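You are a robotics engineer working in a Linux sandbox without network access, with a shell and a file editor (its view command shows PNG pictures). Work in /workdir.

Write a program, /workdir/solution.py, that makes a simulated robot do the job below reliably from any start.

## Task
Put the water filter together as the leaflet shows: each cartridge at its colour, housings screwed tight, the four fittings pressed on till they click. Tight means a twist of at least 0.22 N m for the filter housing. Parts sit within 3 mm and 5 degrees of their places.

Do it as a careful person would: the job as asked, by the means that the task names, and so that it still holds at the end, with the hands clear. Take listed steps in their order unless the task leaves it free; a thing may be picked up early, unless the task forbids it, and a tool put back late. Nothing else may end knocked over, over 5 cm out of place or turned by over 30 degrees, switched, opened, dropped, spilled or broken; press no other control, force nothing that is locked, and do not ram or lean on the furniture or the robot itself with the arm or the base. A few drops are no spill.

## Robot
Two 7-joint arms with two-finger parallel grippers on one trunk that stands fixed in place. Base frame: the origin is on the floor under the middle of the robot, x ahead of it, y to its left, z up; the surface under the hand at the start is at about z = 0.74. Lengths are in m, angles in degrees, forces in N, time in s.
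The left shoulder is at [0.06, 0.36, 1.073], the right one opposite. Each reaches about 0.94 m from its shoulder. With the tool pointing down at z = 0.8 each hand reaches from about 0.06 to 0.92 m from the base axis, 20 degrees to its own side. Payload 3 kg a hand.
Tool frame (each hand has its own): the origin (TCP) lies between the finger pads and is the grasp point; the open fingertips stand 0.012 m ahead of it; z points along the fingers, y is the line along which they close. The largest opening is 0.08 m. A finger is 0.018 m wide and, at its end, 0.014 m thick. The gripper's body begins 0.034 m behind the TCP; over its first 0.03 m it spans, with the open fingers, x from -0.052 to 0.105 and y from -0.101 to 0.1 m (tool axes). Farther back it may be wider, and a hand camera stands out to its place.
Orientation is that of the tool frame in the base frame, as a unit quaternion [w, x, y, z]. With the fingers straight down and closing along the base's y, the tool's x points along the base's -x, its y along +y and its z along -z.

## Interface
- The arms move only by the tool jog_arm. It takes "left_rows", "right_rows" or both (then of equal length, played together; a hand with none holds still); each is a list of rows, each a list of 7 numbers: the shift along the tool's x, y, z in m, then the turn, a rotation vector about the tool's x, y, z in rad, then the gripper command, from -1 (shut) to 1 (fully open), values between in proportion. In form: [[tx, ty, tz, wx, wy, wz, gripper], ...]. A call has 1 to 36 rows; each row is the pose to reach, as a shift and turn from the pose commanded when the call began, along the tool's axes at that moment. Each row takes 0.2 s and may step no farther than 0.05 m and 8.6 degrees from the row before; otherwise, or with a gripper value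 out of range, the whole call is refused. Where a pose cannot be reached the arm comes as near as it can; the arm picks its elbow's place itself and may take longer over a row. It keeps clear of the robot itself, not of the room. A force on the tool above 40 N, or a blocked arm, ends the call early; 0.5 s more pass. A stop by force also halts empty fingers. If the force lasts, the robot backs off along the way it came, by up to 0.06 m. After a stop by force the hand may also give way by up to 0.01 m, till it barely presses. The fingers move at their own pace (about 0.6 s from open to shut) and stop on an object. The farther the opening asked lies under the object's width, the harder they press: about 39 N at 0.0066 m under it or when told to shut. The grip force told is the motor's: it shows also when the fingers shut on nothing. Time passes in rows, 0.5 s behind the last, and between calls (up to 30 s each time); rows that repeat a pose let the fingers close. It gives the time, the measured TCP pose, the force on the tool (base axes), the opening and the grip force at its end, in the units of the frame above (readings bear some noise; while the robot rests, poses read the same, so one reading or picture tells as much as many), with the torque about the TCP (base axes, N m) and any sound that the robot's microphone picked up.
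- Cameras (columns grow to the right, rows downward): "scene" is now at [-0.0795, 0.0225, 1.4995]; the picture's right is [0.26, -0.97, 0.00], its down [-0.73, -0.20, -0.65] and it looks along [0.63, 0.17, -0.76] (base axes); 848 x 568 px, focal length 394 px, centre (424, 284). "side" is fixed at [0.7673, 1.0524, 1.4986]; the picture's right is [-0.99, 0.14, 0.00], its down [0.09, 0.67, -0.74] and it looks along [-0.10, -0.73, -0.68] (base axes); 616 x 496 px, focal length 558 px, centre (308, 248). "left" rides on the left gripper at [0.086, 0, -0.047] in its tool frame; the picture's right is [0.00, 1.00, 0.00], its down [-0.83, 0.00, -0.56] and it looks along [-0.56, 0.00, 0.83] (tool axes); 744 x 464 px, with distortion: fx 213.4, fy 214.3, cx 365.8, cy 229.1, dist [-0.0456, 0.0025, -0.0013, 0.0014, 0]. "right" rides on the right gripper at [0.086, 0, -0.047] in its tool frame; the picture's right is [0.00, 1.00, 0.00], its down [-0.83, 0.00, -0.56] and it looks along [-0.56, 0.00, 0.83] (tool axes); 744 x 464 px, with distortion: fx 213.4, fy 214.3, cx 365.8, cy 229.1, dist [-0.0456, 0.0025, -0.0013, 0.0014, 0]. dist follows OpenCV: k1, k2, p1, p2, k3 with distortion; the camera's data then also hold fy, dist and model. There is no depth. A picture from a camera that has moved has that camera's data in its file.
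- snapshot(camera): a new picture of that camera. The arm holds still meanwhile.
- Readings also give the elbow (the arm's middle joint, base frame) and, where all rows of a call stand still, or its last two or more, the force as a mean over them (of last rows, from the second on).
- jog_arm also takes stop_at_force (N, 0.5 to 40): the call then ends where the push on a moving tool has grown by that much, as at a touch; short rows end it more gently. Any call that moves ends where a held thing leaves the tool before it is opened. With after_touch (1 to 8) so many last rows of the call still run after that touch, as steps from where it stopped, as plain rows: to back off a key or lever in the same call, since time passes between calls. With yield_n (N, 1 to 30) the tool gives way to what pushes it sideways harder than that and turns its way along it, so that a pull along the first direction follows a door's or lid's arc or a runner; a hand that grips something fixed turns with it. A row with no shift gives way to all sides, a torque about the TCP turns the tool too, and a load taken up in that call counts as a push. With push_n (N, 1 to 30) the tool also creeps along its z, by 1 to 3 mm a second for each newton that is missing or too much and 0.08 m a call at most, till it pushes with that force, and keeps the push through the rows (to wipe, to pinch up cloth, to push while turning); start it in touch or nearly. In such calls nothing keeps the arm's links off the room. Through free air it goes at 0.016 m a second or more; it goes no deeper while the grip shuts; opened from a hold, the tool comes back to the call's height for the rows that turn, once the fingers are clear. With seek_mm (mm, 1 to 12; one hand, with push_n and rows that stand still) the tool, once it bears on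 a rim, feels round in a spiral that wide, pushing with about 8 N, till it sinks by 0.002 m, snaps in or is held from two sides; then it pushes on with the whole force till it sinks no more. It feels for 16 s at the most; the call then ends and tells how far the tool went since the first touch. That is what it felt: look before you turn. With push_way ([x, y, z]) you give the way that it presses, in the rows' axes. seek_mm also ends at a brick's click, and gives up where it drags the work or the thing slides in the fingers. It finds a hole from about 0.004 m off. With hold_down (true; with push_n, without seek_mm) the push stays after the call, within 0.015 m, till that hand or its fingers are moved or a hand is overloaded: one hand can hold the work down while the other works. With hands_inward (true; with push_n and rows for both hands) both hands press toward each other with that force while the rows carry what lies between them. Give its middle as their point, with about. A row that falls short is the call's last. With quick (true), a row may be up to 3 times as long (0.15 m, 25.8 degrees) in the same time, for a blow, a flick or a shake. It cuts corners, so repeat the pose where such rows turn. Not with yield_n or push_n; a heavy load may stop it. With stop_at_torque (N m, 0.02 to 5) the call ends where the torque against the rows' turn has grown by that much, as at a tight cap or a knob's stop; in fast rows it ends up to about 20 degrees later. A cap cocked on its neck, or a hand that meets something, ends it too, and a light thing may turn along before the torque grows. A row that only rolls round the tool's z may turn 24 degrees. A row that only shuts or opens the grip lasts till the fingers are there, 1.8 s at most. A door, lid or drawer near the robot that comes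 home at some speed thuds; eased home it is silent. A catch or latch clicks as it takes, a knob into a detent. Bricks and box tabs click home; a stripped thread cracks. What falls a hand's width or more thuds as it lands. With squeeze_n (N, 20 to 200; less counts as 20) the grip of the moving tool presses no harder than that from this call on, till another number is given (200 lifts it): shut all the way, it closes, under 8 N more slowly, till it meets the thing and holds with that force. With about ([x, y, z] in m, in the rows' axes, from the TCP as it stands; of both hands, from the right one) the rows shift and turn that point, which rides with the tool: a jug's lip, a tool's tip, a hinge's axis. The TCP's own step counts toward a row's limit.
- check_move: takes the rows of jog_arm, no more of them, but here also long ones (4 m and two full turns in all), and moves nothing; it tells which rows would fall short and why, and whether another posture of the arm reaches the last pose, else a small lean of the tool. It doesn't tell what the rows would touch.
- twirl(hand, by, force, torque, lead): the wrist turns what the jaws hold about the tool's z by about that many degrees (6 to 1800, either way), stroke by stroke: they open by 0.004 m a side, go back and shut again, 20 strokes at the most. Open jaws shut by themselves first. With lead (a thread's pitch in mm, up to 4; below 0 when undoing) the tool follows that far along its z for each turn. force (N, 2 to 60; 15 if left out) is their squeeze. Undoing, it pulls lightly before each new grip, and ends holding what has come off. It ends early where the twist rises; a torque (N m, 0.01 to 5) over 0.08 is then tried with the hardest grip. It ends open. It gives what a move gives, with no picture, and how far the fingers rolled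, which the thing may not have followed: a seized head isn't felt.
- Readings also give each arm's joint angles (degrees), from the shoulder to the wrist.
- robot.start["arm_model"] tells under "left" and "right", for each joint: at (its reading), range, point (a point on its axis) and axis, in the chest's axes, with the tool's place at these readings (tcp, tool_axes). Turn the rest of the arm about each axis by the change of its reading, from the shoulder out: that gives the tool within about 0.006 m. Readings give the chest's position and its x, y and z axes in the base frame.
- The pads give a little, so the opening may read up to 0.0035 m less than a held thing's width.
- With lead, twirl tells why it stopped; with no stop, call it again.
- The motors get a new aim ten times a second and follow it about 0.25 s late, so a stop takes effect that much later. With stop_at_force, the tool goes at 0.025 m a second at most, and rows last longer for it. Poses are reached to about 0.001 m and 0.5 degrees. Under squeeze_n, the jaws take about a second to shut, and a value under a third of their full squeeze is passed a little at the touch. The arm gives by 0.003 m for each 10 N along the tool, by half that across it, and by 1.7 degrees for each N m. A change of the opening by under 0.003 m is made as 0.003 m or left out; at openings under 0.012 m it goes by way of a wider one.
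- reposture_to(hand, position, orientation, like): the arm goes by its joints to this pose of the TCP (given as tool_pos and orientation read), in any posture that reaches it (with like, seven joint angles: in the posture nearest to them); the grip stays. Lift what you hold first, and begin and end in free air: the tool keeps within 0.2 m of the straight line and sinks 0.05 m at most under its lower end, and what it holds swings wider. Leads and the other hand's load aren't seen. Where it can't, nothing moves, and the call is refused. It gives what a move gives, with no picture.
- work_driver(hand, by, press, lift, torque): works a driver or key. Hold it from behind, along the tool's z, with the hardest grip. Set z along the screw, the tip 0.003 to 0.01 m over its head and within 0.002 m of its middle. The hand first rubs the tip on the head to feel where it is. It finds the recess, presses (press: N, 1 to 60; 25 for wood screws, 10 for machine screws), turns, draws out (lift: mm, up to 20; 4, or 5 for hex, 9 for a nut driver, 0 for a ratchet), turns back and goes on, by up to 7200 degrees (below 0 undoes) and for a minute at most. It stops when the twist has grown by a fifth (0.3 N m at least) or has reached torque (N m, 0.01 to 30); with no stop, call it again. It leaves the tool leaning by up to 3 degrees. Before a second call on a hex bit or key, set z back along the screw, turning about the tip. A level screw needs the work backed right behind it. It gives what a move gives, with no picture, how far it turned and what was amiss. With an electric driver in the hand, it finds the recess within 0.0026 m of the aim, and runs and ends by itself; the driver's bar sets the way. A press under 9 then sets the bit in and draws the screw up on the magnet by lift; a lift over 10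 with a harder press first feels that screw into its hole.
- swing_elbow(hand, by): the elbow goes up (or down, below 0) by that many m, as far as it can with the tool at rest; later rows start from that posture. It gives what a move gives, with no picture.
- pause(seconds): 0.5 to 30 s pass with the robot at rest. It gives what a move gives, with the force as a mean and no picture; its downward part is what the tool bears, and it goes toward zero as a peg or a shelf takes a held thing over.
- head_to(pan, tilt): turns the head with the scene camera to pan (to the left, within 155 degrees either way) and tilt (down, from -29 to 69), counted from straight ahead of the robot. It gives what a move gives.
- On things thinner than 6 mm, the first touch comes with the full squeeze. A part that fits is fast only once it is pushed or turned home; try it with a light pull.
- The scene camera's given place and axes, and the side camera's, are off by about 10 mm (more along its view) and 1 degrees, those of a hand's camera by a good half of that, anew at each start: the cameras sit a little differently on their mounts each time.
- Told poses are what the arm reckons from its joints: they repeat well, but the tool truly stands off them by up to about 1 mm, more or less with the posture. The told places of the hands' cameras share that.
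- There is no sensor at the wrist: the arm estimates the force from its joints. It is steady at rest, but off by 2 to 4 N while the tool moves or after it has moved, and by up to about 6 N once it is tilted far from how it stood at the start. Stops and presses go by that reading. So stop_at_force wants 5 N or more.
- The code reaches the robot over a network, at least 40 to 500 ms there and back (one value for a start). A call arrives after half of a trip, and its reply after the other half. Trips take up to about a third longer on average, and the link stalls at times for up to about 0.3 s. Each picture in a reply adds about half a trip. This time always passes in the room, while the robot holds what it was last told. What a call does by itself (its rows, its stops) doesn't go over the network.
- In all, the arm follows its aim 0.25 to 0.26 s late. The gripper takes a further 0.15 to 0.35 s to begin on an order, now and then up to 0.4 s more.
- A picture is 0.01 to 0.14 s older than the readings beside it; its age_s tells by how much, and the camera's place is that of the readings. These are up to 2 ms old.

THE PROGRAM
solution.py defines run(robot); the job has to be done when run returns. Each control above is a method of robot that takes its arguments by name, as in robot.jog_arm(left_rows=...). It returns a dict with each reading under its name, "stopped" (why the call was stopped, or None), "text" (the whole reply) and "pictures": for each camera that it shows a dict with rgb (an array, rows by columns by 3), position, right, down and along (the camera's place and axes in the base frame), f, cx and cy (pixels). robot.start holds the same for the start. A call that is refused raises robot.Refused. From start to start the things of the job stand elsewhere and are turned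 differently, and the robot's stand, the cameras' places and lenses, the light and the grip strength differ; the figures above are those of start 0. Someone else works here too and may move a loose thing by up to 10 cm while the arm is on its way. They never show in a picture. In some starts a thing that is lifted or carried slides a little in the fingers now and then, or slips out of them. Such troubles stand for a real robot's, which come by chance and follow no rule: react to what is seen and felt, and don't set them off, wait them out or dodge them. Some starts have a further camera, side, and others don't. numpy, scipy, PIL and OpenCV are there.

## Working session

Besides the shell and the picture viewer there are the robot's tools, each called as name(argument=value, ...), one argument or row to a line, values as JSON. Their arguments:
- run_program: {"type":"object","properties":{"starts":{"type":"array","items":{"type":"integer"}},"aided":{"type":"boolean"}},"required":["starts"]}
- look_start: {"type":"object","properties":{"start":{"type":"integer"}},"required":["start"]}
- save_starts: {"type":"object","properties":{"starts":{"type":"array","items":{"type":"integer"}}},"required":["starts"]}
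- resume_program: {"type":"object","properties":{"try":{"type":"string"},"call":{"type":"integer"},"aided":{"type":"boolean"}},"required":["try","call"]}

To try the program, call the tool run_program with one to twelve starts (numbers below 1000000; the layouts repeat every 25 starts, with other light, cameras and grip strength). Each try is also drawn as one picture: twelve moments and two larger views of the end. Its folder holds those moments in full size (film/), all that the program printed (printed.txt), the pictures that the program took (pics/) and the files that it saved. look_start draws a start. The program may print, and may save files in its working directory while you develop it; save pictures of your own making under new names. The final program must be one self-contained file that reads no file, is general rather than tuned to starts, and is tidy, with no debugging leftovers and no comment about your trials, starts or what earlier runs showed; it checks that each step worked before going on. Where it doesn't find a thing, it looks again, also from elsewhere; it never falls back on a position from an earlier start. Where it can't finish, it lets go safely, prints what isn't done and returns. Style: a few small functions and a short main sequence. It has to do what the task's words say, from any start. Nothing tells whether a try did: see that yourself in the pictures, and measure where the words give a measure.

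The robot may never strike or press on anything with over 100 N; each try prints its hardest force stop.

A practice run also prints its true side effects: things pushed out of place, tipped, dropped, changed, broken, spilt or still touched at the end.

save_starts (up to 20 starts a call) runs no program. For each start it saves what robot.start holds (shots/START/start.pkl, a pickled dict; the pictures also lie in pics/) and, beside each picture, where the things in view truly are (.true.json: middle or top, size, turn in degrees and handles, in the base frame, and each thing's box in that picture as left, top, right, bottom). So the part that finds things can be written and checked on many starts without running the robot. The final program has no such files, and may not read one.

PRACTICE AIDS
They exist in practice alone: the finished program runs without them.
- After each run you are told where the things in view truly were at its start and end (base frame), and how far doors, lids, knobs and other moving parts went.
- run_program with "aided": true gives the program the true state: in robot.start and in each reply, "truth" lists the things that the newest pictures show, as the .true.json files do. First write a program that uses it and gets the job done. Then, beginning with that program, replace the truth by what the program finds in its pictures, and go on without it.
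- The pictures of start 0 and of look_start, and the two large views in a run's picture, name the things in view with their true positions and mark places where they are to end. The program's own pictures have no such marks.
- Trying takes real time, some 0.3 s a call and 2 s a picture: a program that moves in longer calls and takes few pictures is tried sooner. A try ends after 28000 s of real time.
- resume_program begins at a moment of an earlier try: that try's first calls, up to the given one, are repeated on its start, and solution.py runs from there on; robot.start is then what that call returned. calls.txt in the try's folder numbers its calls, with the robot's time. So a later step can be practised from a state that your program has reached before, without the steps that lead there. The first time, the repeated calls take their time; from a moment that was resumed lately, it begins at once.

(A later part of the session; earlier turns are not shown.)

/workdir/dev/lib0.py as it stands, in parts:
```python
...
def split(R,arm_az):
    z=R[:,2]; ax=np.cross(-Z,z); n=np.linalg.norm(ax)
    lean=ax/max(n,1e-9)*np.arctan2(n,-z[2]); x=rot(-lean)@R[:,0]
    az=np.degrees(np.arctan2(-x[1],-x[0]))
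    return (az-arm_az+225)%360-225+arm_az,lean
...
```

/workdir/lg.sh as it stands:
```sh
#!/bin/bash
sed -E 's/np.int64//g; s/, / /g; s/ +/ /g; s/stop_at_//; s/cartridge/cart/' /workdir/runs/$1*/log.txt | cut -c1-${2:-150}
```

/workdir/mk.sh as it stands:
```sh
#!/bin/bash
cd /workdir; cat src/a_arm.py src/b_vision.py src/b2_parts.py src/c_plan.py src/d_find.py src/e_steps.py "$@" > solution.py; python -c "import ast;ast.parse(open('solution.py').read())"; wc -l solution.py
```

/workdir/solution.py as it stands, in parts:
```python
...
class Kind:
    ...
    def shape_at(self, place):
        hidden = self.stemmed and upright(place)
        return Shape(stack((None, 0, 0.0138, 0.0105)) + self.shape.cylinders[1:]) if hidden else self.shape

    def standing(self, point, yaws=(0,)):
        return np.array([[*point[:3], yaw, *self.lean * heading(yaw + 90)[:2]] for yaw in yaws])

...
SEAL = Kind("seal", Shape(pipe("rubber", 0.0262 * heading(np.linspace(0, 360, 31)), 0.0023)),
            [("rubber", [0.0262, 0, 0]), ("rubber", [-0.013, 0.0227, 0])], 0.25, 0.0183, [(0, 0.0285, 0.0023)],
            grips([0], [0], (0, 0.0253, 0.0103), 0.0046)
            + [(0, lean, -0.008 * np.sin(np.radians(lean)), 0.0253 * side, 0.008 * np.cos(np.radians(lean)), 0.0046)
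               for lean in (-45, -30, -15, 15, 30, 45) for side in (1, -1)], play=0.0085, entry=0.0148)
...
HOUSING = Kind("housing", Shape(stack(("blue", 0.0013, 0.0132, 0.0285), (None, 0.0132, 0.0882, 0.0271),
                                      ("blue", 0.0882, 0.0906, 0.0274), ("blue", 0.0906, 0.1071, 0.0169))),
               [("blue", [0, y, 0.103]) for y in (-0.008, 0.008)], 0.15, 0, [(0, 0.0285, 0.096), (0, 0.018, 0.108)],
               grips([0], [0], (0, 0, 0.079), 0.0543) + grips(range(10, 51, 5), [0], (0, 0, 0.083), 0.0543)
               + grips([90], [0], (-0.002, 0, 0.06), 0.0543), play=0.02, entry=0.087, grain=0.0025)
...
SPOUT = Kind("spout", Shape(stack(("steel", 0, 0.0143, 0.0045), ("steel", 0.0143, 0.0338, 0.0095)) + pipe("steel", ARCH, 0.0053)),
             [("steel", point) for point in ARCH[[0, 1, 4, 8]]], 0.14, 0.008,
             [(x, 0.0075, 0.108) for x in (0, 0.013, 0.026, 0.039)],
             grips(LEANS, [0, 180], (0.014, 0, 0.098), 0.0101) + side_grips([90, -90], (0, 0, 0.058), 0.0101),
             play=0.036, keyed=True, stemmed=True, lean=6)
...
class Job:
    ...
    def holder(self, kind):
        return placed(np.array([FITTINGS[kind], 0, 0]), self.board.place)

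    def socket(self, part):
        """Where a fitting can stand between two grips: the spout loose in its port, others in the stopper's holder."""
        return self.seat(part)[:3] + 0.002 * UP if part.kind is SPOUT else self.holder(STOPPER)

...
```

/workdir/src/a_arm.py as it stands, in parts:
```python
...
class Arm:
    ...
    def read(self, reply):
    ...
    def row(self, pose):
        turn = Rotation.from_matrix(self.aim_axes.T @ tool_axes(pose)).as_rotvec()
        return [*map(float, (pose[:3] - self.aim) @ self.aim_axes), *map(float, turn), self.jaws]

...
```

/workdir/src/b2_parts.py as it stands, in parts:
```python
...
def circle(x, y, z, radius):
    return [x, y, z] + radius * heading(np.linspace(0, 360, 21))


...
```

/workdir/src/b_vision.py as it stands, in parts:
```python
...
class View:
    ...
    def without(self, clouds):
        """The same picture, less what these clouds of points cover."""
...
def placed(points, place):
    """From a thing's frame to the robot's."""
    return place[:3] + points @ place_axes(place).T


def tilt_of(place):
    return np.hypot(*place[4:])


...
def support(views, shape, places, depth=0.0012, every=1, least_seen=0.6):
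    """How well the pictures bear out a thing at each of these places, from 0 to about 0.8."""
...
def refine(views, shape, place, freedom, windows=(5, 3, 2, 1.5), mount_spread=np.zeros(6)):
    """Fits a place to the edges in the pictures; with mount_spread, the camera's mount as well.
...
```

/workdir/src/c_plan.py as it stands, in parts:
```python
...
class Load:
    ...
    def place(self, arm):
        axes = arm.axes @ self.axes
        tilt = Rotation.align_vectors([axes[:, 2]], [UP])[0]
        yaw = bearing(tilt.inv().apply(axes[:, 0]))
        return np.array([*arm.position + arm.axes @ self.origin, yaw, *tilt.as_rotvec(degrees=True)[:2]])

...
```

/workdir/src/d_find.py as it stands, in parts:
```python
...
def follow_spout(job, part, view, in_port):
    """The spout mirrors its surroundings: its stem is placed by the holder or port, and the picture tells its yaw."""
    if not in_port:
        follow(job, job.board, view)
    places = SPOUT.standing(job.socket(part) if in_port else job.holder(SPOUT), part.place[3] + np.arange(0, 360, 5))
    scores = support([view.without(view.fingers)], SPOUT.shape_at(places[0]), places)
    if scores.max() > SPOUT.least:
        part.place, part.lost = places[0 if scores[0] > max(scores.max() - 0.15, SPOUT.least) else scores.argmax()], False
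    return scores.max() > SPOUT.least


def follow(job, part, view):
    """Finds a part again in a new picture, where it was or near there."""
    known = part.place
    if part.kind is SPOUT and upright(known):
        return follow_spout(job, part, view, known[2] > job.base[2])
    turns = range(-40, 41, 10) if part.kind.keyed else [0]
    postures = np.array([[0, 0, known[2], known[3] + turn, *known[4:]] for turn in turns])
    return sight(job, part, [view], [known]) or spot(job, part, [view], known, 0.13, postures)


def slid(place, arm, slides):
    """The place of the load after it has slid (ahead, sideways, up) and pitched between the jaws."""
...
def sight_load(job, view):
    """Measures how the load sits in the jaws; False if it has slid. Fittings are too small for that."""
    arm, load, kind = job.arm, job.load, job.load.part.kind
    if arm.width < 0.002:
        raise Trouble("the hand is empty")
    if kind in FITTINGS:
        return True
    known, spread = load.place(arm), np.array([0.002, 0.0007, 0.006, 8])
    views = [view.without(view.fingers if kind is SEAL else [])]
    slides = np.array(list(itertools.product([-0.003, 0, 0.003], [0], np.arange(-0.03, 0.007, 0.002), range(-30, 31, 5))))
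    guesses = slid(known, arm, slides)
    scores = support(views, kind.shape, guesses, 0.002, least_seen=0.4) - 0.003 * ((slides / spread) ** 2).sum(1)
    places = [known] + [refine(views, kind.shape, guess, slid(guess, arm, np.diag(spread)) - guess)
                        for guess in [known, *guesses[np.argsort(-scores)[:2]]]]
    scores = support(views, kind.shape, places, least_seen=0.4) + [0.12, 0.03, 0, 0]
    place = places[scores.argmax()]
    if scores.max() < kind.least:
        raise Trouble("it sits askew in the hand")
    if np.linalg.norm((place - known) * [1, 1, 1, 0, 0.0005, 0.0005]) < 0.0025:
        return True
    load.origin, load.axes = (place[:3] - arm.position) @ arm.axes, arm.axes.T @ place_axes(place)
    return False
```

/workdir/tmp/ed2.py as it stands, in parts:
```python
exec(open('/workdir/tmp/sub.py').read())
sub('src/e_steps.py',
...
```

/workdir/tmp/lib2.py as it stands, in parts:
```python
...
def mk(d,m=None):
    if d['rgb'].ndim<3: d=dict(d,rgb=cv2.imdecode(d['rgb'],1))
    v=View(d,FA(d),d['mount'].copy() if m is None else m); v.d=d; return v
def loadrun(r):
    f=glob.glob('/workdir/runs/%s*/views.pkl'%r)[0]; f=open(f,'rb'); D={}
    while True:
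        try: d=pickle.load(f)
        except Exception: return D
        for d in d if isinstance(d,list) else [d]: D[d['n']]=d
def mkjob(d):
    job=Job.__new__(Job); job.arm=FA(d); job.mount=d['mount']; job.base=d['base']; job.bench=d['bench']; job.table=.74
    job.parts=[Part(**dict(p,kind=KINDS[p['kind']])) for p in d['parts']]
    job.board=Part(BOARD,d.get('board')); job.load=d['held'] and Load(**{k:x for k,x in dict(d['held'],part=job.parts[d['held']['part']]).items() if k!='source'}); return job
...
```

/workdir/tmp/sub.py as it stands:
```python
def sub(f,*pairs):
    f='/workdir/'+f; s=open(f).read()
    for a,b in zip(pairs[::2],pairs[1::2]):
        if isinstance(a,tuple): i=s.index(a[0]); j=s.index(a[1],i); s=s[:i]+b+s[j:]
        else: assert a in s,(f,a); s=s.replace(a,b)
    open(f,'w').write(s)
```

View /workdir/tmp/a.png

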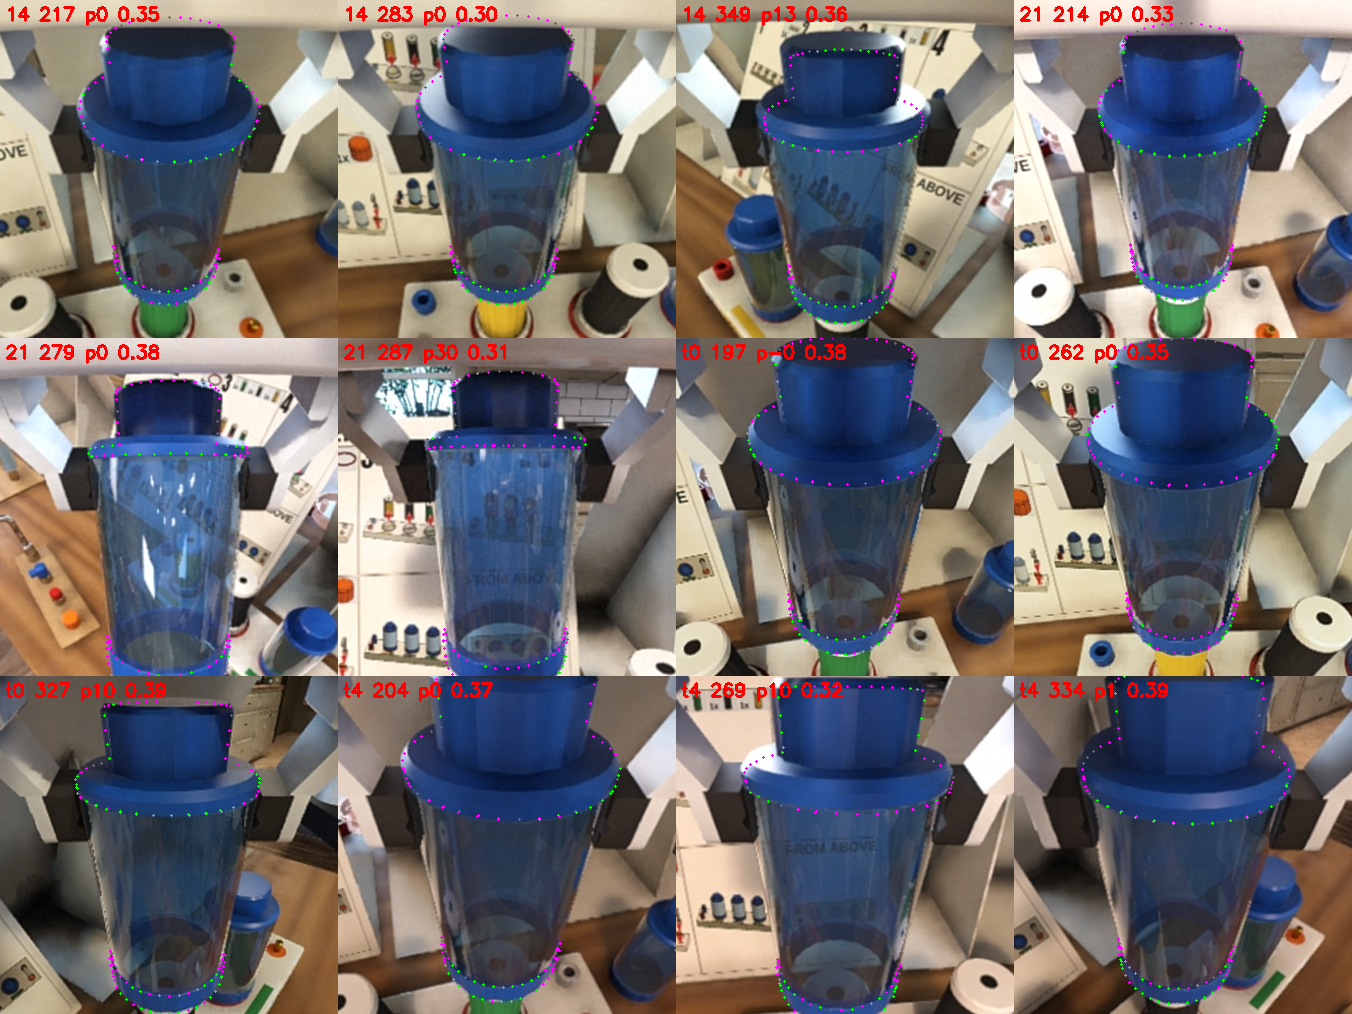

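```bash
cd /workdir && cat > tmp/t3.py <<'E'
exec(open('/workdir/tmp/lib2.py').read())
def est(job,view,known,mask,bonus):
    arm,kind=job.arm,job.load.part.kind; spread=np.array([0.002, 0.0007, 0.006, 8])
    views=[view.without([placed(np.vstack([circle(0,0,.107,.018),circle(0,0,.095,.02)]),known)] if mask else [])]
    slides = np.array(list(itertools.product([-0.003, 0, 0.003], [0], np.arange(-0.03, 0.007, 0.002), range(-30, 31, 5))))
    guesses = slid(known, arm, slides)
    scores = support(views, kind.shape, guesses, 0.002, least_seen=0.4) - 0.003 * ((slides / spread) ** 2).sum(1)
    places = [known] + [refine(views, kind.shape, guess, slid(guess, arm, np.diag(spread)) - guess) for guess in [known, *guesses[np.argsort(-scores)[:2]]]]
    scores = support(views, kind.shape, places, least_seen=0.4)
    return places,scores
mask=int(sys.argv[1]); R=[]
for run in ('032_start14','032_start21','031_start0','031_start4','031_start14','031_start21'):
    D=loadrun(run)
    for n,d in sorted(D.items()):
        if d['held'] and d['part']=='housing' and not (run=='032_start14' and 345<n<352):
            job=mkjob(d); v=mk(d); true=job.load.place(job.arm); row=[]
            for sl in ([0,0,0,0],[0,0,0,4],[0,0,0,-4],[0,0,.004,0],[0,0,.008,7],[0,0,.012,-8]):
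                known=slid(true,job.arm,np.array([sl],float))[0]
                P,S=est(job,v,known,mask,0); i=1+(S[1:]+[.03,0,0]).argmax(); e=P[i]-true
                row.append((S[i]-S[0],np.linalg.norm(e[:2])*1000,e[2]*1000,tilt_of(e)))
            R.append(row)
R=np.array(R); print('mask',mask,len(R))
for k in range(6): print(k,'gain',np.percentile(R[:,k,0],[0,10,50,90,100]).round(2),'xy',np.percentile(R[:,k,1],[50,90,100]).round(1),'z',np.percentile(abs(R[:,k,2]),[50,90,100]).round(1),'tilt',np.percentile(R[:,k,3],[50,90,100]).round(1))
E
python tmp/t3.py 0 & python tmp/t3.py 1 > tmp/o2.txt; wait; cat tmp/o2.txt
```

```text
mask 0 48
0 gain [-0.01  0.    0.03  0.13  0.16] xy [0.6 1.4 2.3] z [0.5 2.  4.9] tilt [0.3 0.7 2.7]
1 gain [0.08 0.2  0.28 0.37 0.44] xy [0.6 1.4 2.1] z [0.5 2.  4.4] tilt [0.3 1.  2.4]
2 gain [0.15 0.17 0.21 0.26 0.37] xy [0.6 1.4 2.2] z [0.5 2.1 4.8] tilt [0.4 1.3 2.6]
3 gain [0.12 0.18 0.25 0.34 0.42] xy [0.6 1.3 2.3] z [0.7 2.6 4.9] tilt [0.4 1.2 2.7]
4 gain [0.23 0.29 0.34 0.4  0.43] xy [0.6 1.9 2.5] z [1.3 3.2 4.9] tilt [0.7 1.7 2.7]
5 gain [0.27 0.3  0.36 0.44 0.54] xy [ 0.6  1.5 15. ] z [0.6 1.9 3.7] tilt [0.4 1.2 9.6]
mask 1 48
0 gain [-0.04  0.01  0.03  0.11  0.18] xy [0.6 1.3 1.7] z [0.4 1.2 2.5] tilt [0.3 0.6 1.3]
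1 gain [0.06 0.21 0.34 0.41 0.51] xy [0.6 1.4 1.9] z [0.4 1.1 2.2] tilt [0.3 0.9 2.3]
2 gain [0.18 0.22 0.26 0.31 0.33] xy [0.7 1.3 1.6] z [0.4 1.4 2.2] tilt [0.3 0.9 1.4]
3 gain [0.13 0.2  0.29 0.36 0.46] xy [0.6 1.3 1.6] z [0.5 0.9 2.2] tilt [0.3 0.7 1.3]
4 gain [0.23 0.33 0.38 0.43 0.45] xy [0.6 1.5 1.8] z [0.7 2.1 2.5] tilt [0.4 1.3 1.8]
5 gain [0.32 0.36 0.41 0.47 0.5 ] xy [0.6 1.2 1.6] z [0.4 1.2 2.7] tilt [0.3 1.2 3.4]
```

```bash
cd /workdir && cat > tmp/ed3.py <<'E'
exec(open('/workdir/tmp/sub.py').read())
sub('src/d_find.py',
'''    views = [view.without(view.fingers if kind is SEAL else [])]
''','''    crown = placed(np.vstack([circle(0, 0, 0.107, 0.018), circle(0, 0, 0.095, 0.02)]), known)  # it mirrors the hand
    views = [view.without({SEAL: view.fingers, HOUSING: [crown]}.get(kind, []))]
''',
('    places = SPOUT.standing(job.socket','def follow(job'),'''    turns = np.arange(-180, 180, 5)
    places = SPOUT.standing(job.socket(part) if in_port else job.holder(SPOUT), part.place[3] + turns)
    scores = support([view.without(view.fingers)], SPOUT.shape_at(places[0]), places)
    unturned = scores[np.abs(turns) <= 20].max() > max(scores.max() - 0.1, SPOUT.least)
    if scores.max() > SPOUT.least:
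        part.place, part.lost = places[np.abs(turns).argmin() if unturned else scores.argmax()], False
    return scores.max() > SPOUT.least


''')
E
python tmp/ed3.py && ./mk.sh dev/log.py && python - <<'E'
import ast,builtins
src=open('/workdir/solution.py').read(); t=ast.parse(src)
defs=set(dir(builtins))
for n in ast.walk(t):
    if isinstance(n,(ast.FunctionDef,ast.ClassDef)): defs.add(n.name)
    if isinstance(n,ast.arg): defs.add(n.arg)
    if isinstance(n,ast.Name) and isinstance(n.ctx,ast.Store): defs.add(n.id)
    if isinstance(n,ast.alias): defs.add((n.asname or n.name).split('.')[0])
    if isinstance(n,ast.ExceptHandler) and n.name: defs.add(n.name)
print({n.id for n in ast.walk(t) if isinstance(n,ast.Name) and n.id not in defs})
E
cd /tmp && python -c "exec(open('/workdir/solution.py').read())"
```

```text
1444 solution.py
set()
```

run_program(
  starts=[0,7,9,23,30,36],
  aided=true,
)

```text
start 0: the program ran to its end; ended at 986 s after 526 calls; force stops 2, the hardest at 51 N; side effects: none; picture: runs/037_start0/film.png
truly, at the start (base frame, m): filter base middle [0.675, 0.276, 0.765], turned -139.0 degrees; housing seal middle [0.612, 0.443, 0.758], turned -133.0 degrees; sediment cartridge middle [0.839, 0.479, 0.785], turned -147.0 degrees; housing seal middle [0.558, 0.384, 0.758], turned -133.0 degrees; carbon cartridge middle [0.915, 0.525, 0.785], turned -112.0 degrees; housing seal middle [0.503, 0.326, 0.758], turned -133.0 degrees; mineral cartridge middle [0.89, 0.431, 0.785], turned -127.0 degrees; filter housing middle [0.52, 0.078, 0.794], turned -131.0 degrees; filter housing middle [0.423, 0.189, 0.794], turned -155.0 degrees; filter housing middle [0.355, 0.102, 0.794], turned -108.0 degrees; spout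 middle [0.856, 0.651, 0.801], turned -144.0 degrees; tap knob middle [0.734, 0.538, 0.758], turned -144.0 degrees; inlet elbow middle [0.816, 0.605, 0.766], turned -144.0 degrees; drain stopper middle [0.775, 0.568, 0.762], turned -144.0 degrees; feeder leaflet middle [0.651, -0.015, 0.873], turned 45.0 degrees; seal board middle [0.558, 0.384, 0.749], turned -133.0 degrees
truly, at the end (base frame, m): filter base middle [0.65, 0.281, 0.765], turned -139.0 degrees; housing seal middle [0.653, 0.283, 0.776], turned -153.0 degrees; sediment cartridge middle [0.72, 0.341, 0.819], turned -177.0 degrees; housing seal middle [0.72, 0.341, 0.776], turned -112.0 degrees; carbon cartridge middle [0.653, 0.284, 0.819], turned 128.0 degrees; housing seal middle [0.587, 0.225, 0.776], turned -122.0 degrees; mineral cartridge middle [0.587, 0.225, 0.819], turned 164.0 degrees; filter housing middle [0.653, 0.283, 0.832], turned 7.0 degrees; filter housing middle [0.586, 0.225, 0.832], turned 42.0 degrees; filter housing middle [0.719, 0.341, 0.832], turned 109.0 degrees; spout middle [0.534, 0.173, 0.828], turned -138.0 degrees; tap knob middle [0.515, 0.195, 0.784], turned 137.0 degrees; inlet elbow middle [0.783, 0.375, 0.792], turned -140.0 degrees; drain stopper middle [0.756, 0.405, 0.788], turned 117.0 degrees; seal board middle [0.557, 0.382, 0.749], turned -133.0 degrees; fittings board middle [0.799, 0.587, 0.751], turned -144.0 degrees
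fitted 13

start 7: the program ran to its end; ended at 1214 s after 639 calls; force stops 4, the hardest at 62 N; side effects: none; picture: runs/037_start7/film.png
truly, at the start (base frame, m): filter base middle [0.682, 0.284, 0.765], turned -142.0 degrees; housing seal middle [0.628, 0.427, 0.758], turned -135.0 degrees; sediment cartridge middle [0.806, 0.49, 0.785], turned -133.0 degrees; housing seal middle [0.572, 0.37, 0.758], turned -135.0 degrees; carbon cartridge middle [0.866, 0.558, 0.785], turned -156.0 degrees; housing seal middle [0.516, 0.313, 0.758], turned -135.0 degrees; mineral cartridge middle [0.893, 0.48, 0.785], turned -128.0 degrees; filter housing middle [0.536, 0.086, 0.794], turned -127.0 degrees; filter housing middle [0.416, 0.238, 0.794], turned -136.0 degrees; filter housing middle [0.358, 0.12, 0.794], turned -124.0 degrees; spout middle [0.771, 0.639, 0.801], turned -136.0 degrees; tap knob middle [0.665, 0.511, 0.758], turned -136.0 degrees; inlet elbow middle [0.737, 0.588, 0.766], turned -136.0 degrees; drain stopper middle [0.701, 0.546, 0.762], turned -136.0 degrees; feeder leaflet middle [0.651, -0.015, 0.873], turned 45.0 degrees; feeder flower middle [0.795, -0.11, 0.763], turned 45.0 degrees
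truly, at the end (base frame, m): filter base middle [0.658, 0.291, 0.765], turned -144.0 degrees; housing seal middle [0.662, 0.293, 0.776], turned -148.0 degrees; sediment cartridge middle [0.733, 0.344, 0.819], turned 175.0 degrees; housing seal middle [0.733, 0.344, 0.776], turned -119.0 degrees; carbon cartridge middle [0.662, 0.294, 0.819], turned -169.0 degrees; housing seal middle [0.59, 0.242, 0.776], turned 174.0 degrees; mineral cartridge middle [0.59, 0.242, 0.819], turned -150.0 degrees; filter housing middle [0.661, 0.293, 0.832], turned 10.0 degrees; filter housing middle [0.59, 0.242, 0.832], turned 35.0 degrees; filter housing middle [0.733, 0.344, 0.833], turned 83.0 degrees; spout middle [0.532, 0.194, 0.828], turned -144.0 degrees; tap knob middle [0.515, 0.218, 0.784], turned -136.0 degrees; inlet elbow middle [0.799, 0.372, 0.792], turned -145.0 degrees; drain stopper middle [0.776, 0.404, 0.788], turned 117.0 degrees; seal board middle [0.575, 0.374, 0.749], turned -134.0 degrees; fittings board middle [0.723, 0.568, 0.751], turned -137.0 degrees
fitted 13

start 9: the program ran to its end; ended at 321 s after 171 calls; force stops 0; side effects: none; picture: runs/037_start9/film.png
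truly, at the start (base frame, m): filter base middle [0.699, 0.277, 0.765], turned -133.0 degrees; housing seal middle [0.666, 0.465, 0.758], turned -136.0 degrees; sediment cartridge middle [0.852, 0.515, 0.785], turned -132.0 degrees; housing seal middle [0.608, 0.409, 0.758], turned -136.0 degrees; carbon cartridge middle [0.93, 0.559, 0.785], turned -117.0 degrees; housing seal middle [0.551, 0.354, 0.758], turned -136.0 degrees; mineral cartridge middle [0.899, 0.465, 0.785], turned -124.0 degrees; filter housing middle [0.521, 0.091, 0.794], turned -146.0 degrees; filter housing middle [0.426, 0.156, 0.794], turned -139.0 degrees; filter housing middle [0.361, 0.048, 0.794], turned -121.0 degrees; spout middle [0.843, 0.66, 0.801], turned -137.0 degrees; tap knob middle [0.734, 0.534, 0.758], turned -137.0 degrees; inlet elbow middle [0.808, 0.609, 0.766], turned -137.0 degrees; drain stopper middle [0.771, 0.568, 0.762], turned -137.0 degrees; feeder leaflet middle [0.651, -0.015, 0.873], turned 45.0 degrees; feeder flower middle [0.689, -0.216, 0.763], turned 45.0 degrees
truly, at the end (base frame, m): filter base middle [0.699, 0.277, 0.765], turned -133.0 degrees; housing seal middle [0.668, 0.469, 0.758], turned -135.0 degrees; sediment cartridge middle [0.852, 0.515, 0.785], turned -132.0 degrees; housing seal middle [0.611, 0.412, 0.758], turned -135.0 degrees; carbon cartridge middle [0.93, 0.559, 0.785], turned -117.0 degrees; housing seal middle [0.559, 0.359, 0.758], turned -129.0 degrees; mineral cartridge middle [0.899, 0.465, 0.785], turned -124.0 degrees; filter housing middle [0.521, 0.091, 0.794], turned -146.0 degrees; filter housing middle [0.426, 0.156, 0.794], turned -139.0 degrees; filter housing middle [0.361, 0.048, 0.794], turned -121.0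 degrees; spout middle [0.843, 0.66, 0.801], turned -137.0 degrees; tap knob middle [0.734, 0.534, 0.758], turned -137.0 degrees; inlet elbow middle [0.808, 0.609, 0.766], turned -137.0 degrees; drain stopper middle [0.771, 0.568, 0.762], turned -137.0 degrees; seal board middle [0.611, 0.412, 0.749], turned -135.0 degrees; fittings board middle [0.793, 0.588, 0.751], turned -137.0 degrees
seal: stopped in row 5 (left hand): the held thing left the tool; the commanded pose is now the measured one
seal: the grip missed
seal: the hand finds no room
seal: the hand finds no room
seal: the hand finds no room
seal: the hand finds no room
seal: the hand finds no room
seal: the hand finds no room
seal the seal could not be fitted
Stopped: the seal could not be fitted. Not done: seal, seal, seal, green cartridge, yellow cartridge, black cartridge, housing, housing, housing, stopper, elbow, knob, spout
fitted 0

start 23: the program ran to its end; ended at 1178 s after 627 calls; force stops 2, the hardest at 51 N; side effects: none; picture: runs/037_start23/film.png
truly, at the start (base frame, m): filter base middle [0.697, 0.283, 0.765], turned -138.0 degrees; housing seal middle [0.626, 0.401, 0.758], turned -145.0 degrees; sediment cartridge middle [0.811, 0.513, 0.785], turned -154.0 degrees; housing seal middle [0.561, 0.354, 0.758], turned -145.0 degrees; carbon cartridge middle [0.871, 0.651, 0.785], turned -98.0 degrees; housing seal middle [0.496, 0.307, 0.758], turned -145.0 degrees; mineral cartridge middle [0.891, 0.432, 0.785], turned -128.0 degrees; filter housing middle [0.533, 0.108, 0.794], turned -132.0 degrees; filter housing middle [0.398, 0.175, 0.794], turned -115.0 degrees; filter housing middle [0.413, 0.044, 0.794], turned -97.0 degrees; spout middle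 [0.77, 0.641, 0.801], turned -136.0 degrees; tap knob middle [0.664, 0.513, 0.758], turned -136.0 degrees; inlet elbow middle [0.736, 0.59, 0.766], turned -136.0 degrees; drain stopper middle [0.7, 0.548, 0.762], turned -136.0 degrees; feeder leaflet middle [0.651, -0.015, 0.873], turned 45.0 degrees; seal board middle [0.561, 0.354, 0.749], turned -144.0 degrees
truly, at the end (base frame, m): filter base middle [0.675, 0.285, 0.765], turned -137.0 degrees; housing seal middle [0.678, 0.288, 0.776], turned -151.0 degrees; sediment cartridge middle [0.743, 0.348, 0.819], turned -173.0 degrees; housing seal middle [0.743, 0.348, 0.776], turned -150.0 degrees; carbon cartridge middle [0.679, 0.288, 0.819], turned 122.0 degrees; housing seal middle [0.614, 0.228, 0.776], turned 180.0 degrees; mineral cartridge middle [0.614, 0.228, 0.819], turned 173.0 degrees; filter housing middle [0.742, 0.348, 0.832], turned 22.0 degrees; filter housing middle [0.613, 0.228, 0.832], turned 69.0 degrees; filter housing middle [0.678, 0.288, 0.832], turned 67.0 degrees; spout middle [0.562, 0.174, 0.828], turned -137.0 degrees; tap knob middle [0.543, 0.195, 0.784], turned 145.0 degrees; inlet elbow middle [0.805, 0.384, 0.792], turned -137.0 degrees; drain stopper middle [0.777, 0.413, 0.788], turned 115.0 degrees; seal board middle [0.565, 0.358, 0.749], turned -143.0 degrees; fittings board middle [0.722, 0.568, 0.751], turned -136.0 degrees
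fitted 13

start 30: the program ran to its end; ended at 962 s after 530 calls; force stops 3, the hardest at 54 N; side effects: none; picture: runs/037_start30/film.png
truly, at the start (base frame, m): filter base middle [0.664, 0.286, 0.765], turned -139.0 degrees; housing seal middle [0.638, 0.451, 0.758], turned -132.0 degrees; sediment cartridge middle [0.776, 0.502, 0.785], turned -131.0 degrees; housing seal middle [0.585, 0.391, 0.758], turned -132.0 degrees; carbon cartridge middle [0.827, 0.557, 0.785], turned -149.0 degrees; housing seal middle [0.533, 0.33, 0.758], turned -132.0 degrees; mineral cartridge middle [0.911, 0.506, 0.785], turned -134.0 degrees; filter housing middle [0.51, 0.055, 0.794], turned -138.0 degrees; filter housing middle [0.45, 0.139, 0.794], turned -105.0 degrees; filter housing middle [0.369, 0.063, 0.794], turned -128.0 degrees; spout middle [0.793, 0.672, 0.801], turned -131.0 degrees; tap knob middle [0.699, 0.536, 0.758], turned -131.0 degrees; inlet elbow middle [0.764, 0.618, 0.766], turned -131.0 degrees; drain stopper middle [0.732, 0.573, 0.762], turned -131.0 degrees; seal board middle [0.586, 0.391, 0.749], turned -131.0 degrees; feeder leaflet middle [0.651, -0.015, 0.873], turned 45.0 degrees
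truly, at the end (base frame, m): filter base middle [0.637, 0.29, 0.765], turned -139.0 degrees; housing seal middle [0.641, 0.292, 0.776], turned -151.0 degrees; sediment cartridge middle [0.707, 0.35, 0.819], turned 169.0 degrees; housing seal middle [0.707, 0.35, 0.776], turned -157.0 degrees; carbon cartridge middle [0.641, 0.293, 0.819], turned -129.0 degrees; housing seal middle [0.574, 0.235, 0.776], turned -120.0 degrees; mineral cartridge middle [0.573, 0.236, 0.819], turned -154.0 degrees; filter housing middle [0.64, 0.292, 0.832], turned -5.0 degrees; filter housing middle [0.573, 0.235, 0.832], turned 98.0 degrees; filter housing middle [0.707, 0.35, 0.833], turned 60.0 degrees; spout middle [0.52, 0.183, 0.828], turned -139.0 degrees; tap knob middle [0.502, 0.205, 0.784], turned 147.0 degrees; inlet elbow middle [0.771, 0.383, 0.792], turned -140.0 degrees; drain stopper middle [0.744, 0.414, 0.788], turned 119.0 degrees; seal board middle [0.587, 0.39, 0.749], turned -131.0 degrees; fittings board middle [0.751, 0.596, 0.751], turned -131.0 degrees
fitted 13

start 36: the program ran to its end; ended at 953 s after 559 calls; force stops 3, the hardest at 53 N; side effects: none; picture: runs/037_start36/film.png
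truly, at the start (base frame, m): filter base middle [0.668, 0.288, 0.765], turned -131.0 degrees; housing seal middle [0.604, 0.438, 0.758], turned -126.0 degrees; sediment cartridge middle [0.837, 0.451, 0.785], turned -132.0 degrees; housing seal middle [0.558, 0.373, 0.758], turned -126.0 degrees; carbon cartridge middle [0.891, 0.635, 0.785], turned -144.0 degrees; housing seal middle [0.511, 0.308, 0.758], turned -126.0 degrees; mineral cartridge middle [0.886, 0.504, 0.785], turned -107.0 degrees; filter housing middle [0.515, 0.064, 0.794], turned -148.0 degrees; filter housing middle [0.426, 0.207, 0.794], turned -138.0 degrees; filter housing middle [0.364, 0.144, 0.794], turned -112.0 degrees; spout middle [0.8, 0.634, 0.801], turned -143.0 degrees; tap knob middle [0.68, 0.519, 0.758], turned -143.0 degrees; inlet elbow middle [0.76, 0.587, 0.766], turned -143.0 degrees; drain stopper middle [0.719, 0.549, 0.762], turned -143.0 degrees; feeder leaflet middle [0.651, -0.015, 0.873], turned 45.0 degrees; seal board middle [0.558, 0.373, 0.749], turned -125.0 degrees
truly, at the end (base frame, m): filter base middle [0.642, 0.291, 0.765], turned -131.0 degrees; housing seal middle [0.645, 0.293, 0.776], turned -141.0 degrees; sediment cartridge middle [0.704, 0.36, 0.819], turned 167.0 degrees; housing seal middle [0.704, 0.359, 0.776], turned -89.0 degrees; carbon cartridge middle [0.645, 0.293, 0.819], turned -165.0 degrees; housing seal middle [0.586, 0.228, 0.776], turned -115.0 degrees; mineral cartridge middle [0.586, 0.228, 0.819], turned -178.0 degrees; filter housing middle [0.644, 0.294, 0.832], turned -17.0 degrees; filter housing middle [0.586, 0.228, 0.832], turned 78.0 degrees; filter housing middle [0.703, 0.36, 0.832], turned 83.0 degrees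; spout middle [0.865, 0.706, 0.8], turned -150.0 degrees; tap knob middle [0.73, 0.608, 0.758], turned -152.0 degrees; inlet elbow middle [0.821, 0.663, 0.766], turned -151.0 degrees; drain stopper middle [0.775, 0.633, 0.762], turned -152.0 degrees; seal board middle [0.628, 0.508, 0.749], turned -110.0 degrees; water filter leaflet middle [0.961, 0.298, 0.873], turned -135.0 degrees
seal: stopped in row 5 (left hand): the held thing left the tool; the commanded pose is now the measured one
stopper: the hand finds no room
stopper: the hand finds no room
stopper: the hand finds no room
stopper: the hand finds no room
stopper: the hand finds no room
stopper: the hand finds no room
stopper: the hand finds no room
stopper: the hand finds no room
stopper the stopper could not be fitted
Stopped: the stopper could not be fitted. Not done: stopper, elbow, knob, spout
fitted 9
```

```bash
cd /workdir; ./lg.sh 037_start9 170 | tail -42 | head -36
```

```text
 40 74 HUNT seal
 52 94 sight seal ok [0.5536 0.3549 0.7583 0 0 0] [0.66 0.65 0.62] err [0.6 -0.1 0.3] tilt 4
 52 94 found [0.5536 0.3549 0.7583 0 0 0] 7s
 52 94 plan [0.0 0.0 0.0 0.025 0.01 0.005] pick [-40.0 0.0] False 1s
 55 103 sight seal ok [0.5536 0.3544 0.7583 0 0 0] [0.68] err [0.6 -0.6 0.3] tilt 4
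 57 105 sight seal ok [0.5540 0.3541 0.7583 0 0 0] [0.66] err [1.0 -0.9 0.3] tilt 4
 61 112 TROUBLE <run_path>.Trouble: the grip missed
 67 119 MOVED housing seal [0.668 0.469 0.758] -135.0 0 from [0.666 0.465 0.758]
 67 119 MOVED housing seal [0.611 0.412 0.758] -135.0 0 from [0.608 0.409 0.758]
 67 119 MOVED housing seal [0.559 0.359 0.758] -129.0 8 from [0.551 0.354 0.758]
 67 119 base ok [0.7018 0.28 0.774 46.8505] [0.35] err [0.1 0.0 0.0] yaw -0.1 tilt 0
 67 119 HUNT seal
 79 140 sight seal ok [0.5594 0.3591 0.7574 0 -7 8] [0.69 0.57 0.6] err [0.4 0.1 -0.6] tilt 8
 79 140 found [0.5594 0.3591 0.7574 0 -7 8] 8s
 79 140 TROUBLE <run_path>.Trouble: the hand finds no room
 84 153 base ok [0.7016 0.28 0.774 46.8571] [0.35] err [-0.1 0.0 0.0] yaw -0.1 tilt 0
 84 153 HUNT seal
 96 173 sight seal ok [0.5595 0.3592 0.7568 56 -8 6] [0.67 0.57 0.71] err [0.5 0.2 -1.2] tilt 8
 96 173 found [0.5595 0.3592 0.7568 56 -8 6] 8s
 96 173 TROUBLE <run_path>.Trouble: the hand finds no room
 101 185 base ok [0.7018 0.28 0.774 46.8883] [0.35] err [0.0 0.1 0.0] yaw -0.1 tilt 0
 101 185 HUNT seal
 113 206 sight seal ok [0.5592 0.3594 0.7576 0 -9 7] [0.66 0.52 0.63] err [0.2 0.4 -0.4] tilt 8
 113 206 found [0.5592 0.3594 0.7576 0 -9 7] 8s
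 113 206 TROUBLE <run_path>.Trouble: the hand finds no room
 118 218 base ok [0.7017 0.2803 0.774 46.8941] [0.33] err [-0.0 0.4 0.0] yaw -0.1 tilt 0
 118 218 HUNT seal
 130 239 sight seal ok [0.5594 0.3591 0.7572 56 -9 7] [0.72 0.55 0.62] err [0.4 0.1 -0.8] tilt 8
 130 239 found [0.5594 0.3591 0.7572 56 -9 7] 8s
 130 239 TROUBLE <run_path>.Trouble: the hand finds no room
 135 251 base ok [0.7018 0.2802 0.774 46.8819] [0.37] err [0.0 0.3 0.0] yaw -0.1 tilt 0
 135 251 HUNT seal
 147 272 sight seal ok [0.5594 0.3593 0.7570 56 -9 7] [0.69 0.56 0.65] err [0.4 0.3 -1.0] tilt 8
 147 272 found [0.5594 0.3593 0.7570 56 -9 7] 8s
 147 272 TROUBLE <run_path>.Trouble: the hand finds no room
 152 284 base ok [0.702 0.2801 0.774 46.8757] [0.35] err [0.3 0.2 0.0] yaw -0.1 tilt 0
```

```bash
cd /workdir && ./lg.sh 037_start36 170 | sed -n 15,75p
```

```text
 24 41 ===== seal [-0.088 0 0.002 0]
 24 41 plan [0.0 0.0 0.0 0.025 0.01 0.005] pick [-70.0 0.0] False 1s
 27 55 sight seal ok [0.5109 0.3087 0.7583 0 0 0] [0.7] err [-0.1 0.7 0.3] tilt 0
 29 57 sight seal ok [0.5107 0.3075 0.7583 0 0 0] [0.63] err [-0.3 -0.5 0.3] tilt 0
 34 65 taken 0.0043 0.0046
 38 70 load ok ([0.63] 'err [0.7 0.6 -0.7] tilt 1') 0.0046 
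 38 70 base ok [0.6708 0.2921 0.774 49.3227] [0.61] err [0.2 1.1 0.0] yaw 0.3 tilt 0
 43 76 base ok [0.671 0.2919 0.774 49.2876] [0.46] err [0.4 0.9 0.0] yaw 0.3 tilt 0
 43 76 ring [0.2 0.0 11.9] [-4.0 -4.0] err [0.8 0.3 -1.1] tilt 5
 46 84 press 32 left 2.3
 50 92 !! {'force': 32} the force on the tool passed its limit a [] [0.616 0.225 0.791] [0.2 1.2 4.0] 0.0504
 50 92 press 32 left 0.9
 53 96 base ok [0.6707 0.2921 0.774 49.3393] [0.46] err [0.1 1.0 0.0] yaw 0.3 tilt 0
 53 96 ring [0.7 -0.7 -0.7] [-0.0 0.0] err [0.1 0.6 -0.7] tilt 0
 53 96 ===== seal [0.088 0 0.002 0]
 53 96 plan [0.0 0.0 0.0 0.025 0.01 0.005] pick [-70.0 0.0] False 1s
 57 102 sight seal ok [0.5575 0.3730 0.7583 0 0 0] [0.69] err [-0.5 1.0 0.3] tilt 0
 59 103 sight seal ok [0.5571 0.3716 0.7583 0 0 0] [0.66] err [-0.9 -0.4 0.3] tilt 0
 64 111 taken 0.0043 0.0046
 66 114 !! {} the held thing left the tool; the comman [] [0.64 0.381 0.804] [0.1 1.5 -1.1] 0.0
 66 114 TROUBLE <run_path>.Trouble: stopped in row 5 (left hand): the held thing left 
 72 120 MOVED housing seal [0.612 0.338 0.742] -115.0 0 from [0.558 0.373 0.758]
 72 120 base ok [0.671 0.2919 0.774 49.2853] [0.34] err [0.4 0.8 0.0] yaw 0.3 tilt 0
 72 120 HUNT seal
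 85 141 sight seal ok [0.6113 0.3393 0.7423 0 0 0] [0.63 0.58 0.59] err [-0.7 1.3 0.3] tilt 0
 85 141 found [0.6113 0.3393 0.7423 0 0 0] 8s
 85 141 plan [0.0 0.0 0.0 0.025 0.01 0.005] pick [-50.0 0.0] False 1s
 88 150 sight seal ok [0.6116 0.3384 0.7423 0 0 0] [0.63] err [-0.4 0.4 0.3] tilt 0
 90 152 sight seal ok [0.6115 0.3390 0.7423 0 0 0] [0.67] err [-0.5 1.0 0.3] tilt 0
 95 160 taken 0.0043 0.0046
 99 165 load ok ([0.55] 'err [1.0 0.7 0.2] tilt 0') 0.0046 
 99 165 base ok [0.6713 0.2917 0.774 49.1979] [0.48] err [0.7 0.6 0.0] yaw 0.2 tilt 0
 104 172 base ok [0.6711 0.2911 0.774 49.2197] [0.41] err [0.5 0.1 0.0] yaw 0.2 tilt 0
 104 172 ring [0.6 -1.0 11.5] [2.0 -2.0] err [0.2 -0.2 -0.5] tilt 3
 107 178 press 32 left 2.5
 111 186 !! {'force': 32} the force on the tool passed its limit a [] [0.731 0.358 0.791] [-2.6 0.1 5.6] 0.0504
 111 186 press 32 left 0.9
 114 188 base ok [0.6713 0.2914 0.774 49.2334] [0.46] err [0.7 0.4 0.0] yaw 0.2 tilt 0
 114 188 ring [1.1 -0.5 -0.7] [0.0 -0.0] err [0.8 0.5 -0.7] tilt 0
 114 188 ===== seal [0.0 0 0.002 0]
 114 188 plan [0.0 0.0 0.0 0.025 0.01 0.005] pick [-30.0 0.0] False 1s
 118 195 sight seal ok [0.6054 0.4374 0.7583 0 0 0] [0.73] err [0.4 0.4 0.3] tilt 1
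 120 196 sight seal ok [0.6054 0.4379 0.7583 0 0 0] [0.78] err [0.4 0.9 0.3] tilt 1
 125 205 taken 0.0043 0.0046
 129 210 load ok ([0.62] 'err [0.1 1.8 0.7] tilt 0') 0.0043 
 129 210 base ok [0.6713 0.2915 0.774 49.2675] [0.41] err [0.7 0.5 0.0] yaw 0.3 tilt 0
 134 216 base ok [0.6709 0.2923 0.774 49.2775] [0.41] err [0.3 1.2 0.0] yaw 0.3 tilt 0
 134 216 ring [0.9 -1.6 12.3] [1.0 -1.0] err [0.8 0.7 -0.7] tilt 2
 137 222 press 32 left 2.5
 141 230 !! {'force': 32} the force on the tool passed its limit a [] [0.672 0.293 0.791] [-0.6 2.0 5.2] 0.0516
 141 230 press 32 left 0.9
 144 232 base ok [0.6713 0.2917 0.774 49.2539] [0.42] err [-0.4 0.7 0.0] yaw 0.3 tilt 0
 144 232 ring [0.8 -0.6 -0.4] [-0.0 0.0] err [0.0 0.1 -0.4] tilt 0
 144 232 ===== yellow cart [0.088 0 0 0]
 144 232 plan [0.0 0.0 0.0 0.0 0.074 0.038] pick [10.0 0.0] False 1s
 148 239 sight yellow cart ok [0.8373 0.4511 0.7400 0 0 0] [0.44] err [0.3 0.1 0.0] tilt 0
 150 240 sight yellow cart ok [0.8377 0.4513 0.7400 0 0 0] [0.51] err [0.7 0.3 0.0] tilt 0
 155 249 taken 0.037 0.037
 159 255 load ok ([0.56] 'err [-0.3 1.0 -0.5] tilt 1') 0.037 
 159 255 base ok [0.6715 0.2919 0.774 49.1062] [0.27] err [-0.1 0.9 0.0] yaw 0.1 tilt 0
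 162 259 load ok ([0.5] 'err [0.2 0.6 -0.5] tilt 0') 0.037 
```

```bash
cd /workdir && ./lg.sh 037_start36 170 | awk '$1>=340' | grep -v 'stroke\|sight housing\|load ok' | head -60;  ./lg.sh 037_start9 170 | sed -n 15,26p
```

```text
 353 586 tight True 915
 356 589 base ok [0.6709 0.2915 0.774 49.2828] [0.37] err [0.3 0.4 0.0] yaw 0.3 tilt 0
 356 589 ===== housing [0.0 0 0.004 0]
 356 589 plan [0.0 10.0 0.0 0.0 0.083 0.054] pick [-50.0 10.0] False 0s
 366 605 taken 0.0542 0.0542
 370 612 base ok [0.67 0.2917 0.774 49.1232] [0.39] err [-0.6 0.7 0.0] yaw 0.1 tilt 0
 374 617 base ok [0.6701 0.291 0.774 49.2355] [0.42] err [-0.5 -0.0 0.0] yaw 0.2 tilt 0
 377 624 press 8 left 10.6
 426 717 tight True 908
 430 720 MOVED filter base [0.642 0.291 0.765] -131.0 0 from [0.668 0.288 0.765]
 430 720 MOVED housing seal [0.645 0.293 0.776] -141.0 0 from [0.672 0.291 0.776]
 430 720 MOVED sediment cart [0.704 0.36 0.819] 167.0 0 from [0.73 0.357 0.819]
 430 720 MOVED housing seal [0.704 0.359 0.776] -89.0 0 from [0.729 0.357 0.776]
 430 720 MOVED carbon cart [0.645 0.293 0.819] -165.0 0 from [0.672 0.291 0.819]
 430 720 MOVED housing seal [0.586 0.228 0.776] -115.0 0 from [0.614 0.224 0.776]
 430 720 MOVED mineral cart [0.586 0.228 0.819] -178.0 0 from [0.613 0.225 0.819]
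 430 720 base ok [0.644 0.2947 0.774 48.8067] [0.34] err [-0.6 0.6 0.0] yaw -0.2 tilt 0
 430 720 ===== stopper [0.158 0.0237 0 0]
 430 720 plan [0.0 30.0 0.0 0.0 0.03 0.016] pick [-20.0 30.0] False 2s
 433 726 sight stopper NO [0.7185 0.5501 0.7485 0 0 0] [-0.0] err [-56.5 -82.9 -0.0] tilt 0
 433 726 sight stopper ok [0.7740 0.6330 0.7485 0 0 0] [0.38] err [-1.0 0.0 -0.0] tilt 0
 433 726 TROUBLE <run_path>.Trouble: the hand finds no room
 438 735 base ok [0.6445 0.2943 0.774 48.7306] [0.32] err [-0.2 0.3 0.0] yaw -0.3 tilt 0
 438 735 HUNT stopper
 450 754 sight stopper ok [0.7745 0.6333 0.7480 0 0 0] [0.47 0.48 0.41] err [-0.5 0.3 -0.5] tilt 0
 450 754 found [0.7745 0.6333 0.7480 0 0 0] 3s
 450 754 TROUBLE <run_path>.Trouble: the hand finds no room
 455 765 base ok [0.6448 0.2944 0.774 48.7531] [0.35] err [0.2 0.4 0.0] yaw -0.2 tilt 0
 455 765 HUNT stopper
 467 784 sight stopper ok [0.7743 0.6334 0.7480 0 0 0] [0.44 0.48 0.45] err [-0.7 0.4 -0.5] tilt 0
 467 784 found [0.7743 0.6334 0.7480 0 0 0] 3s
 467 784 TROUBLE <run_path>.Trouble: the hand finds no room
 472 796 base ok [0.6447 0.2941 0.774 48.7128] [0.36] err [0.1 0.1 0.0] yaw -0.3 tilt 0
 472 796 HUNT stopper
 484 815 sight stopper ok [0.7744 0.6334 0.7480 0 0 0] [0.45 0.49 0.38] err [-0.6 0.4 -0.5] tilt 0
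 484 815 found [0.7744 0.6334 0.7480 0 0 0] 4s
 484 815 TROUBLE <run_path>.Trouble: the hand finds no room
 489 827 base ok [0.6446 0.2941 0.774 48.7104] [0.34] err [-0.1 0.1 0.0] yaw -0.3 tilt 0
 489 827 HUNT stopper
 501 846 sight stopper ok [0.7743 0.6333 0.7485 0 0 0] [0.48 0.48 0.4] err [-0.7 0.3 -0.0] tilt 0
 501 846 found [0.7743 0.6333 0.7485 0 0 0] 4s
 501 846 TROUBLE <run_path>.Trouble: the hand finds no room
 506 858 base ok [0.6447 0.2943 0.774 48.7244] [0.37] err [0.1 0.3 0.0] yaw -0.3 tilt 0
 506 858 HUNT stopper
 518 877 sight stopper ok [0.7760 0.6309 0.7466 0 -6 -4] [0.5 0.61 0.46] err [0.1 -0.7 -2.0] tilt 0
 518 877 found [0.7760 0.6309 0.7466 0 -6 -4] 4s
 518 877 TROUBLE <run_path>.Trouble: the hand finds no room
 523 888 base ok [0.6445 0.2944 0.774 48.739] [0.36] err [-0.1 0.4 0.0] yaw -0.3 tilt 0
 523 888 HUNT stopper
 535 907 sight stopper ok [0.7746 0.6332 0.7480 0 0 0] [0.46 0.48 0.43] err [-0.4 0.2 -0.5] tilt 0
 535 907 found [0.7746 0.6332 0.7480 0 0 0] 3s
 535 907 TROUBLE <run_path>.Trouble: the hand finds no room
 540 918 base ok [0.6448 0.2945 0.774 48.7426] [0.35] err [0.1 0.5 0.0] yaw -0.3 tilt 0
 540 918 HUNT stopper
 552 937 sight stopper ok [0.7743 0.6333 0.7480 0 0 0] [0.46 0.48 0.41] err [-0.7 0.3 -0.5] tilt 0
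 552 937 found [0.7743 0.6333 0.7480 0 0 0] 3s
 552 937 TROUBLE <run_path>.Trouble: the hand finds no room
 557 949 base ok [0.6446 0.2943 0.774 48.7455] [0.32] err [-0.1 0.3 0.0] yaw -0.3 tilt 0
 557 949 GIVEN UP the stopper could not be fitted
 24 42 ===== seal [-0.088 0 0.002 0]
 24 42 plan [0.0 0.0 0.0 0.025 0.01 0.005] pick [-20.0 0.0] False 1s
 27 57 sight seal ok [0.5519 0.3540 0.7583 0 0 0] [0.74] err [0.9 -0.0 0.3] tilt 0
 29 58 sight seal ok [0.5521 0.3542 0.7583 0 0 0] [0.8] err [1.1 0.2 0.3] tilt 0
 34 67 !! {} the held thing left the tool; the comman [] [0.561 0.378 0.787] [-1.5 1.2 -1.0] 0.0
 34 67 TROUBLE <run_path>.Trouble: stopped in row 5 (left hand): the held thing left 
 40 74 base ok [0.702 0.28 0.774 46.8654] [0.35] err [0.3 0.1 0.0] yaw -0.1 tilt 0
 40 74 HUNT seal
 52 94 sight seal ok [0.5536 0.3549 0.7583 0 0 0] [0.66 0.65 0.62] err [0.6 -0.1 0.3] tilt 4
 52 94 found [0.5536 0.3549 0.7583 0 0 0] 7s
 52 94 plan [0.0 0.0 0.0 0.025 0.01 0.005] pick [-40.0 0.0] False 1s
 55 103 sight seal ok [0.5536 0.3544 0.7583 0 0 0] [0.68] err [0.6 -0.6 0.3] tilt 4
```

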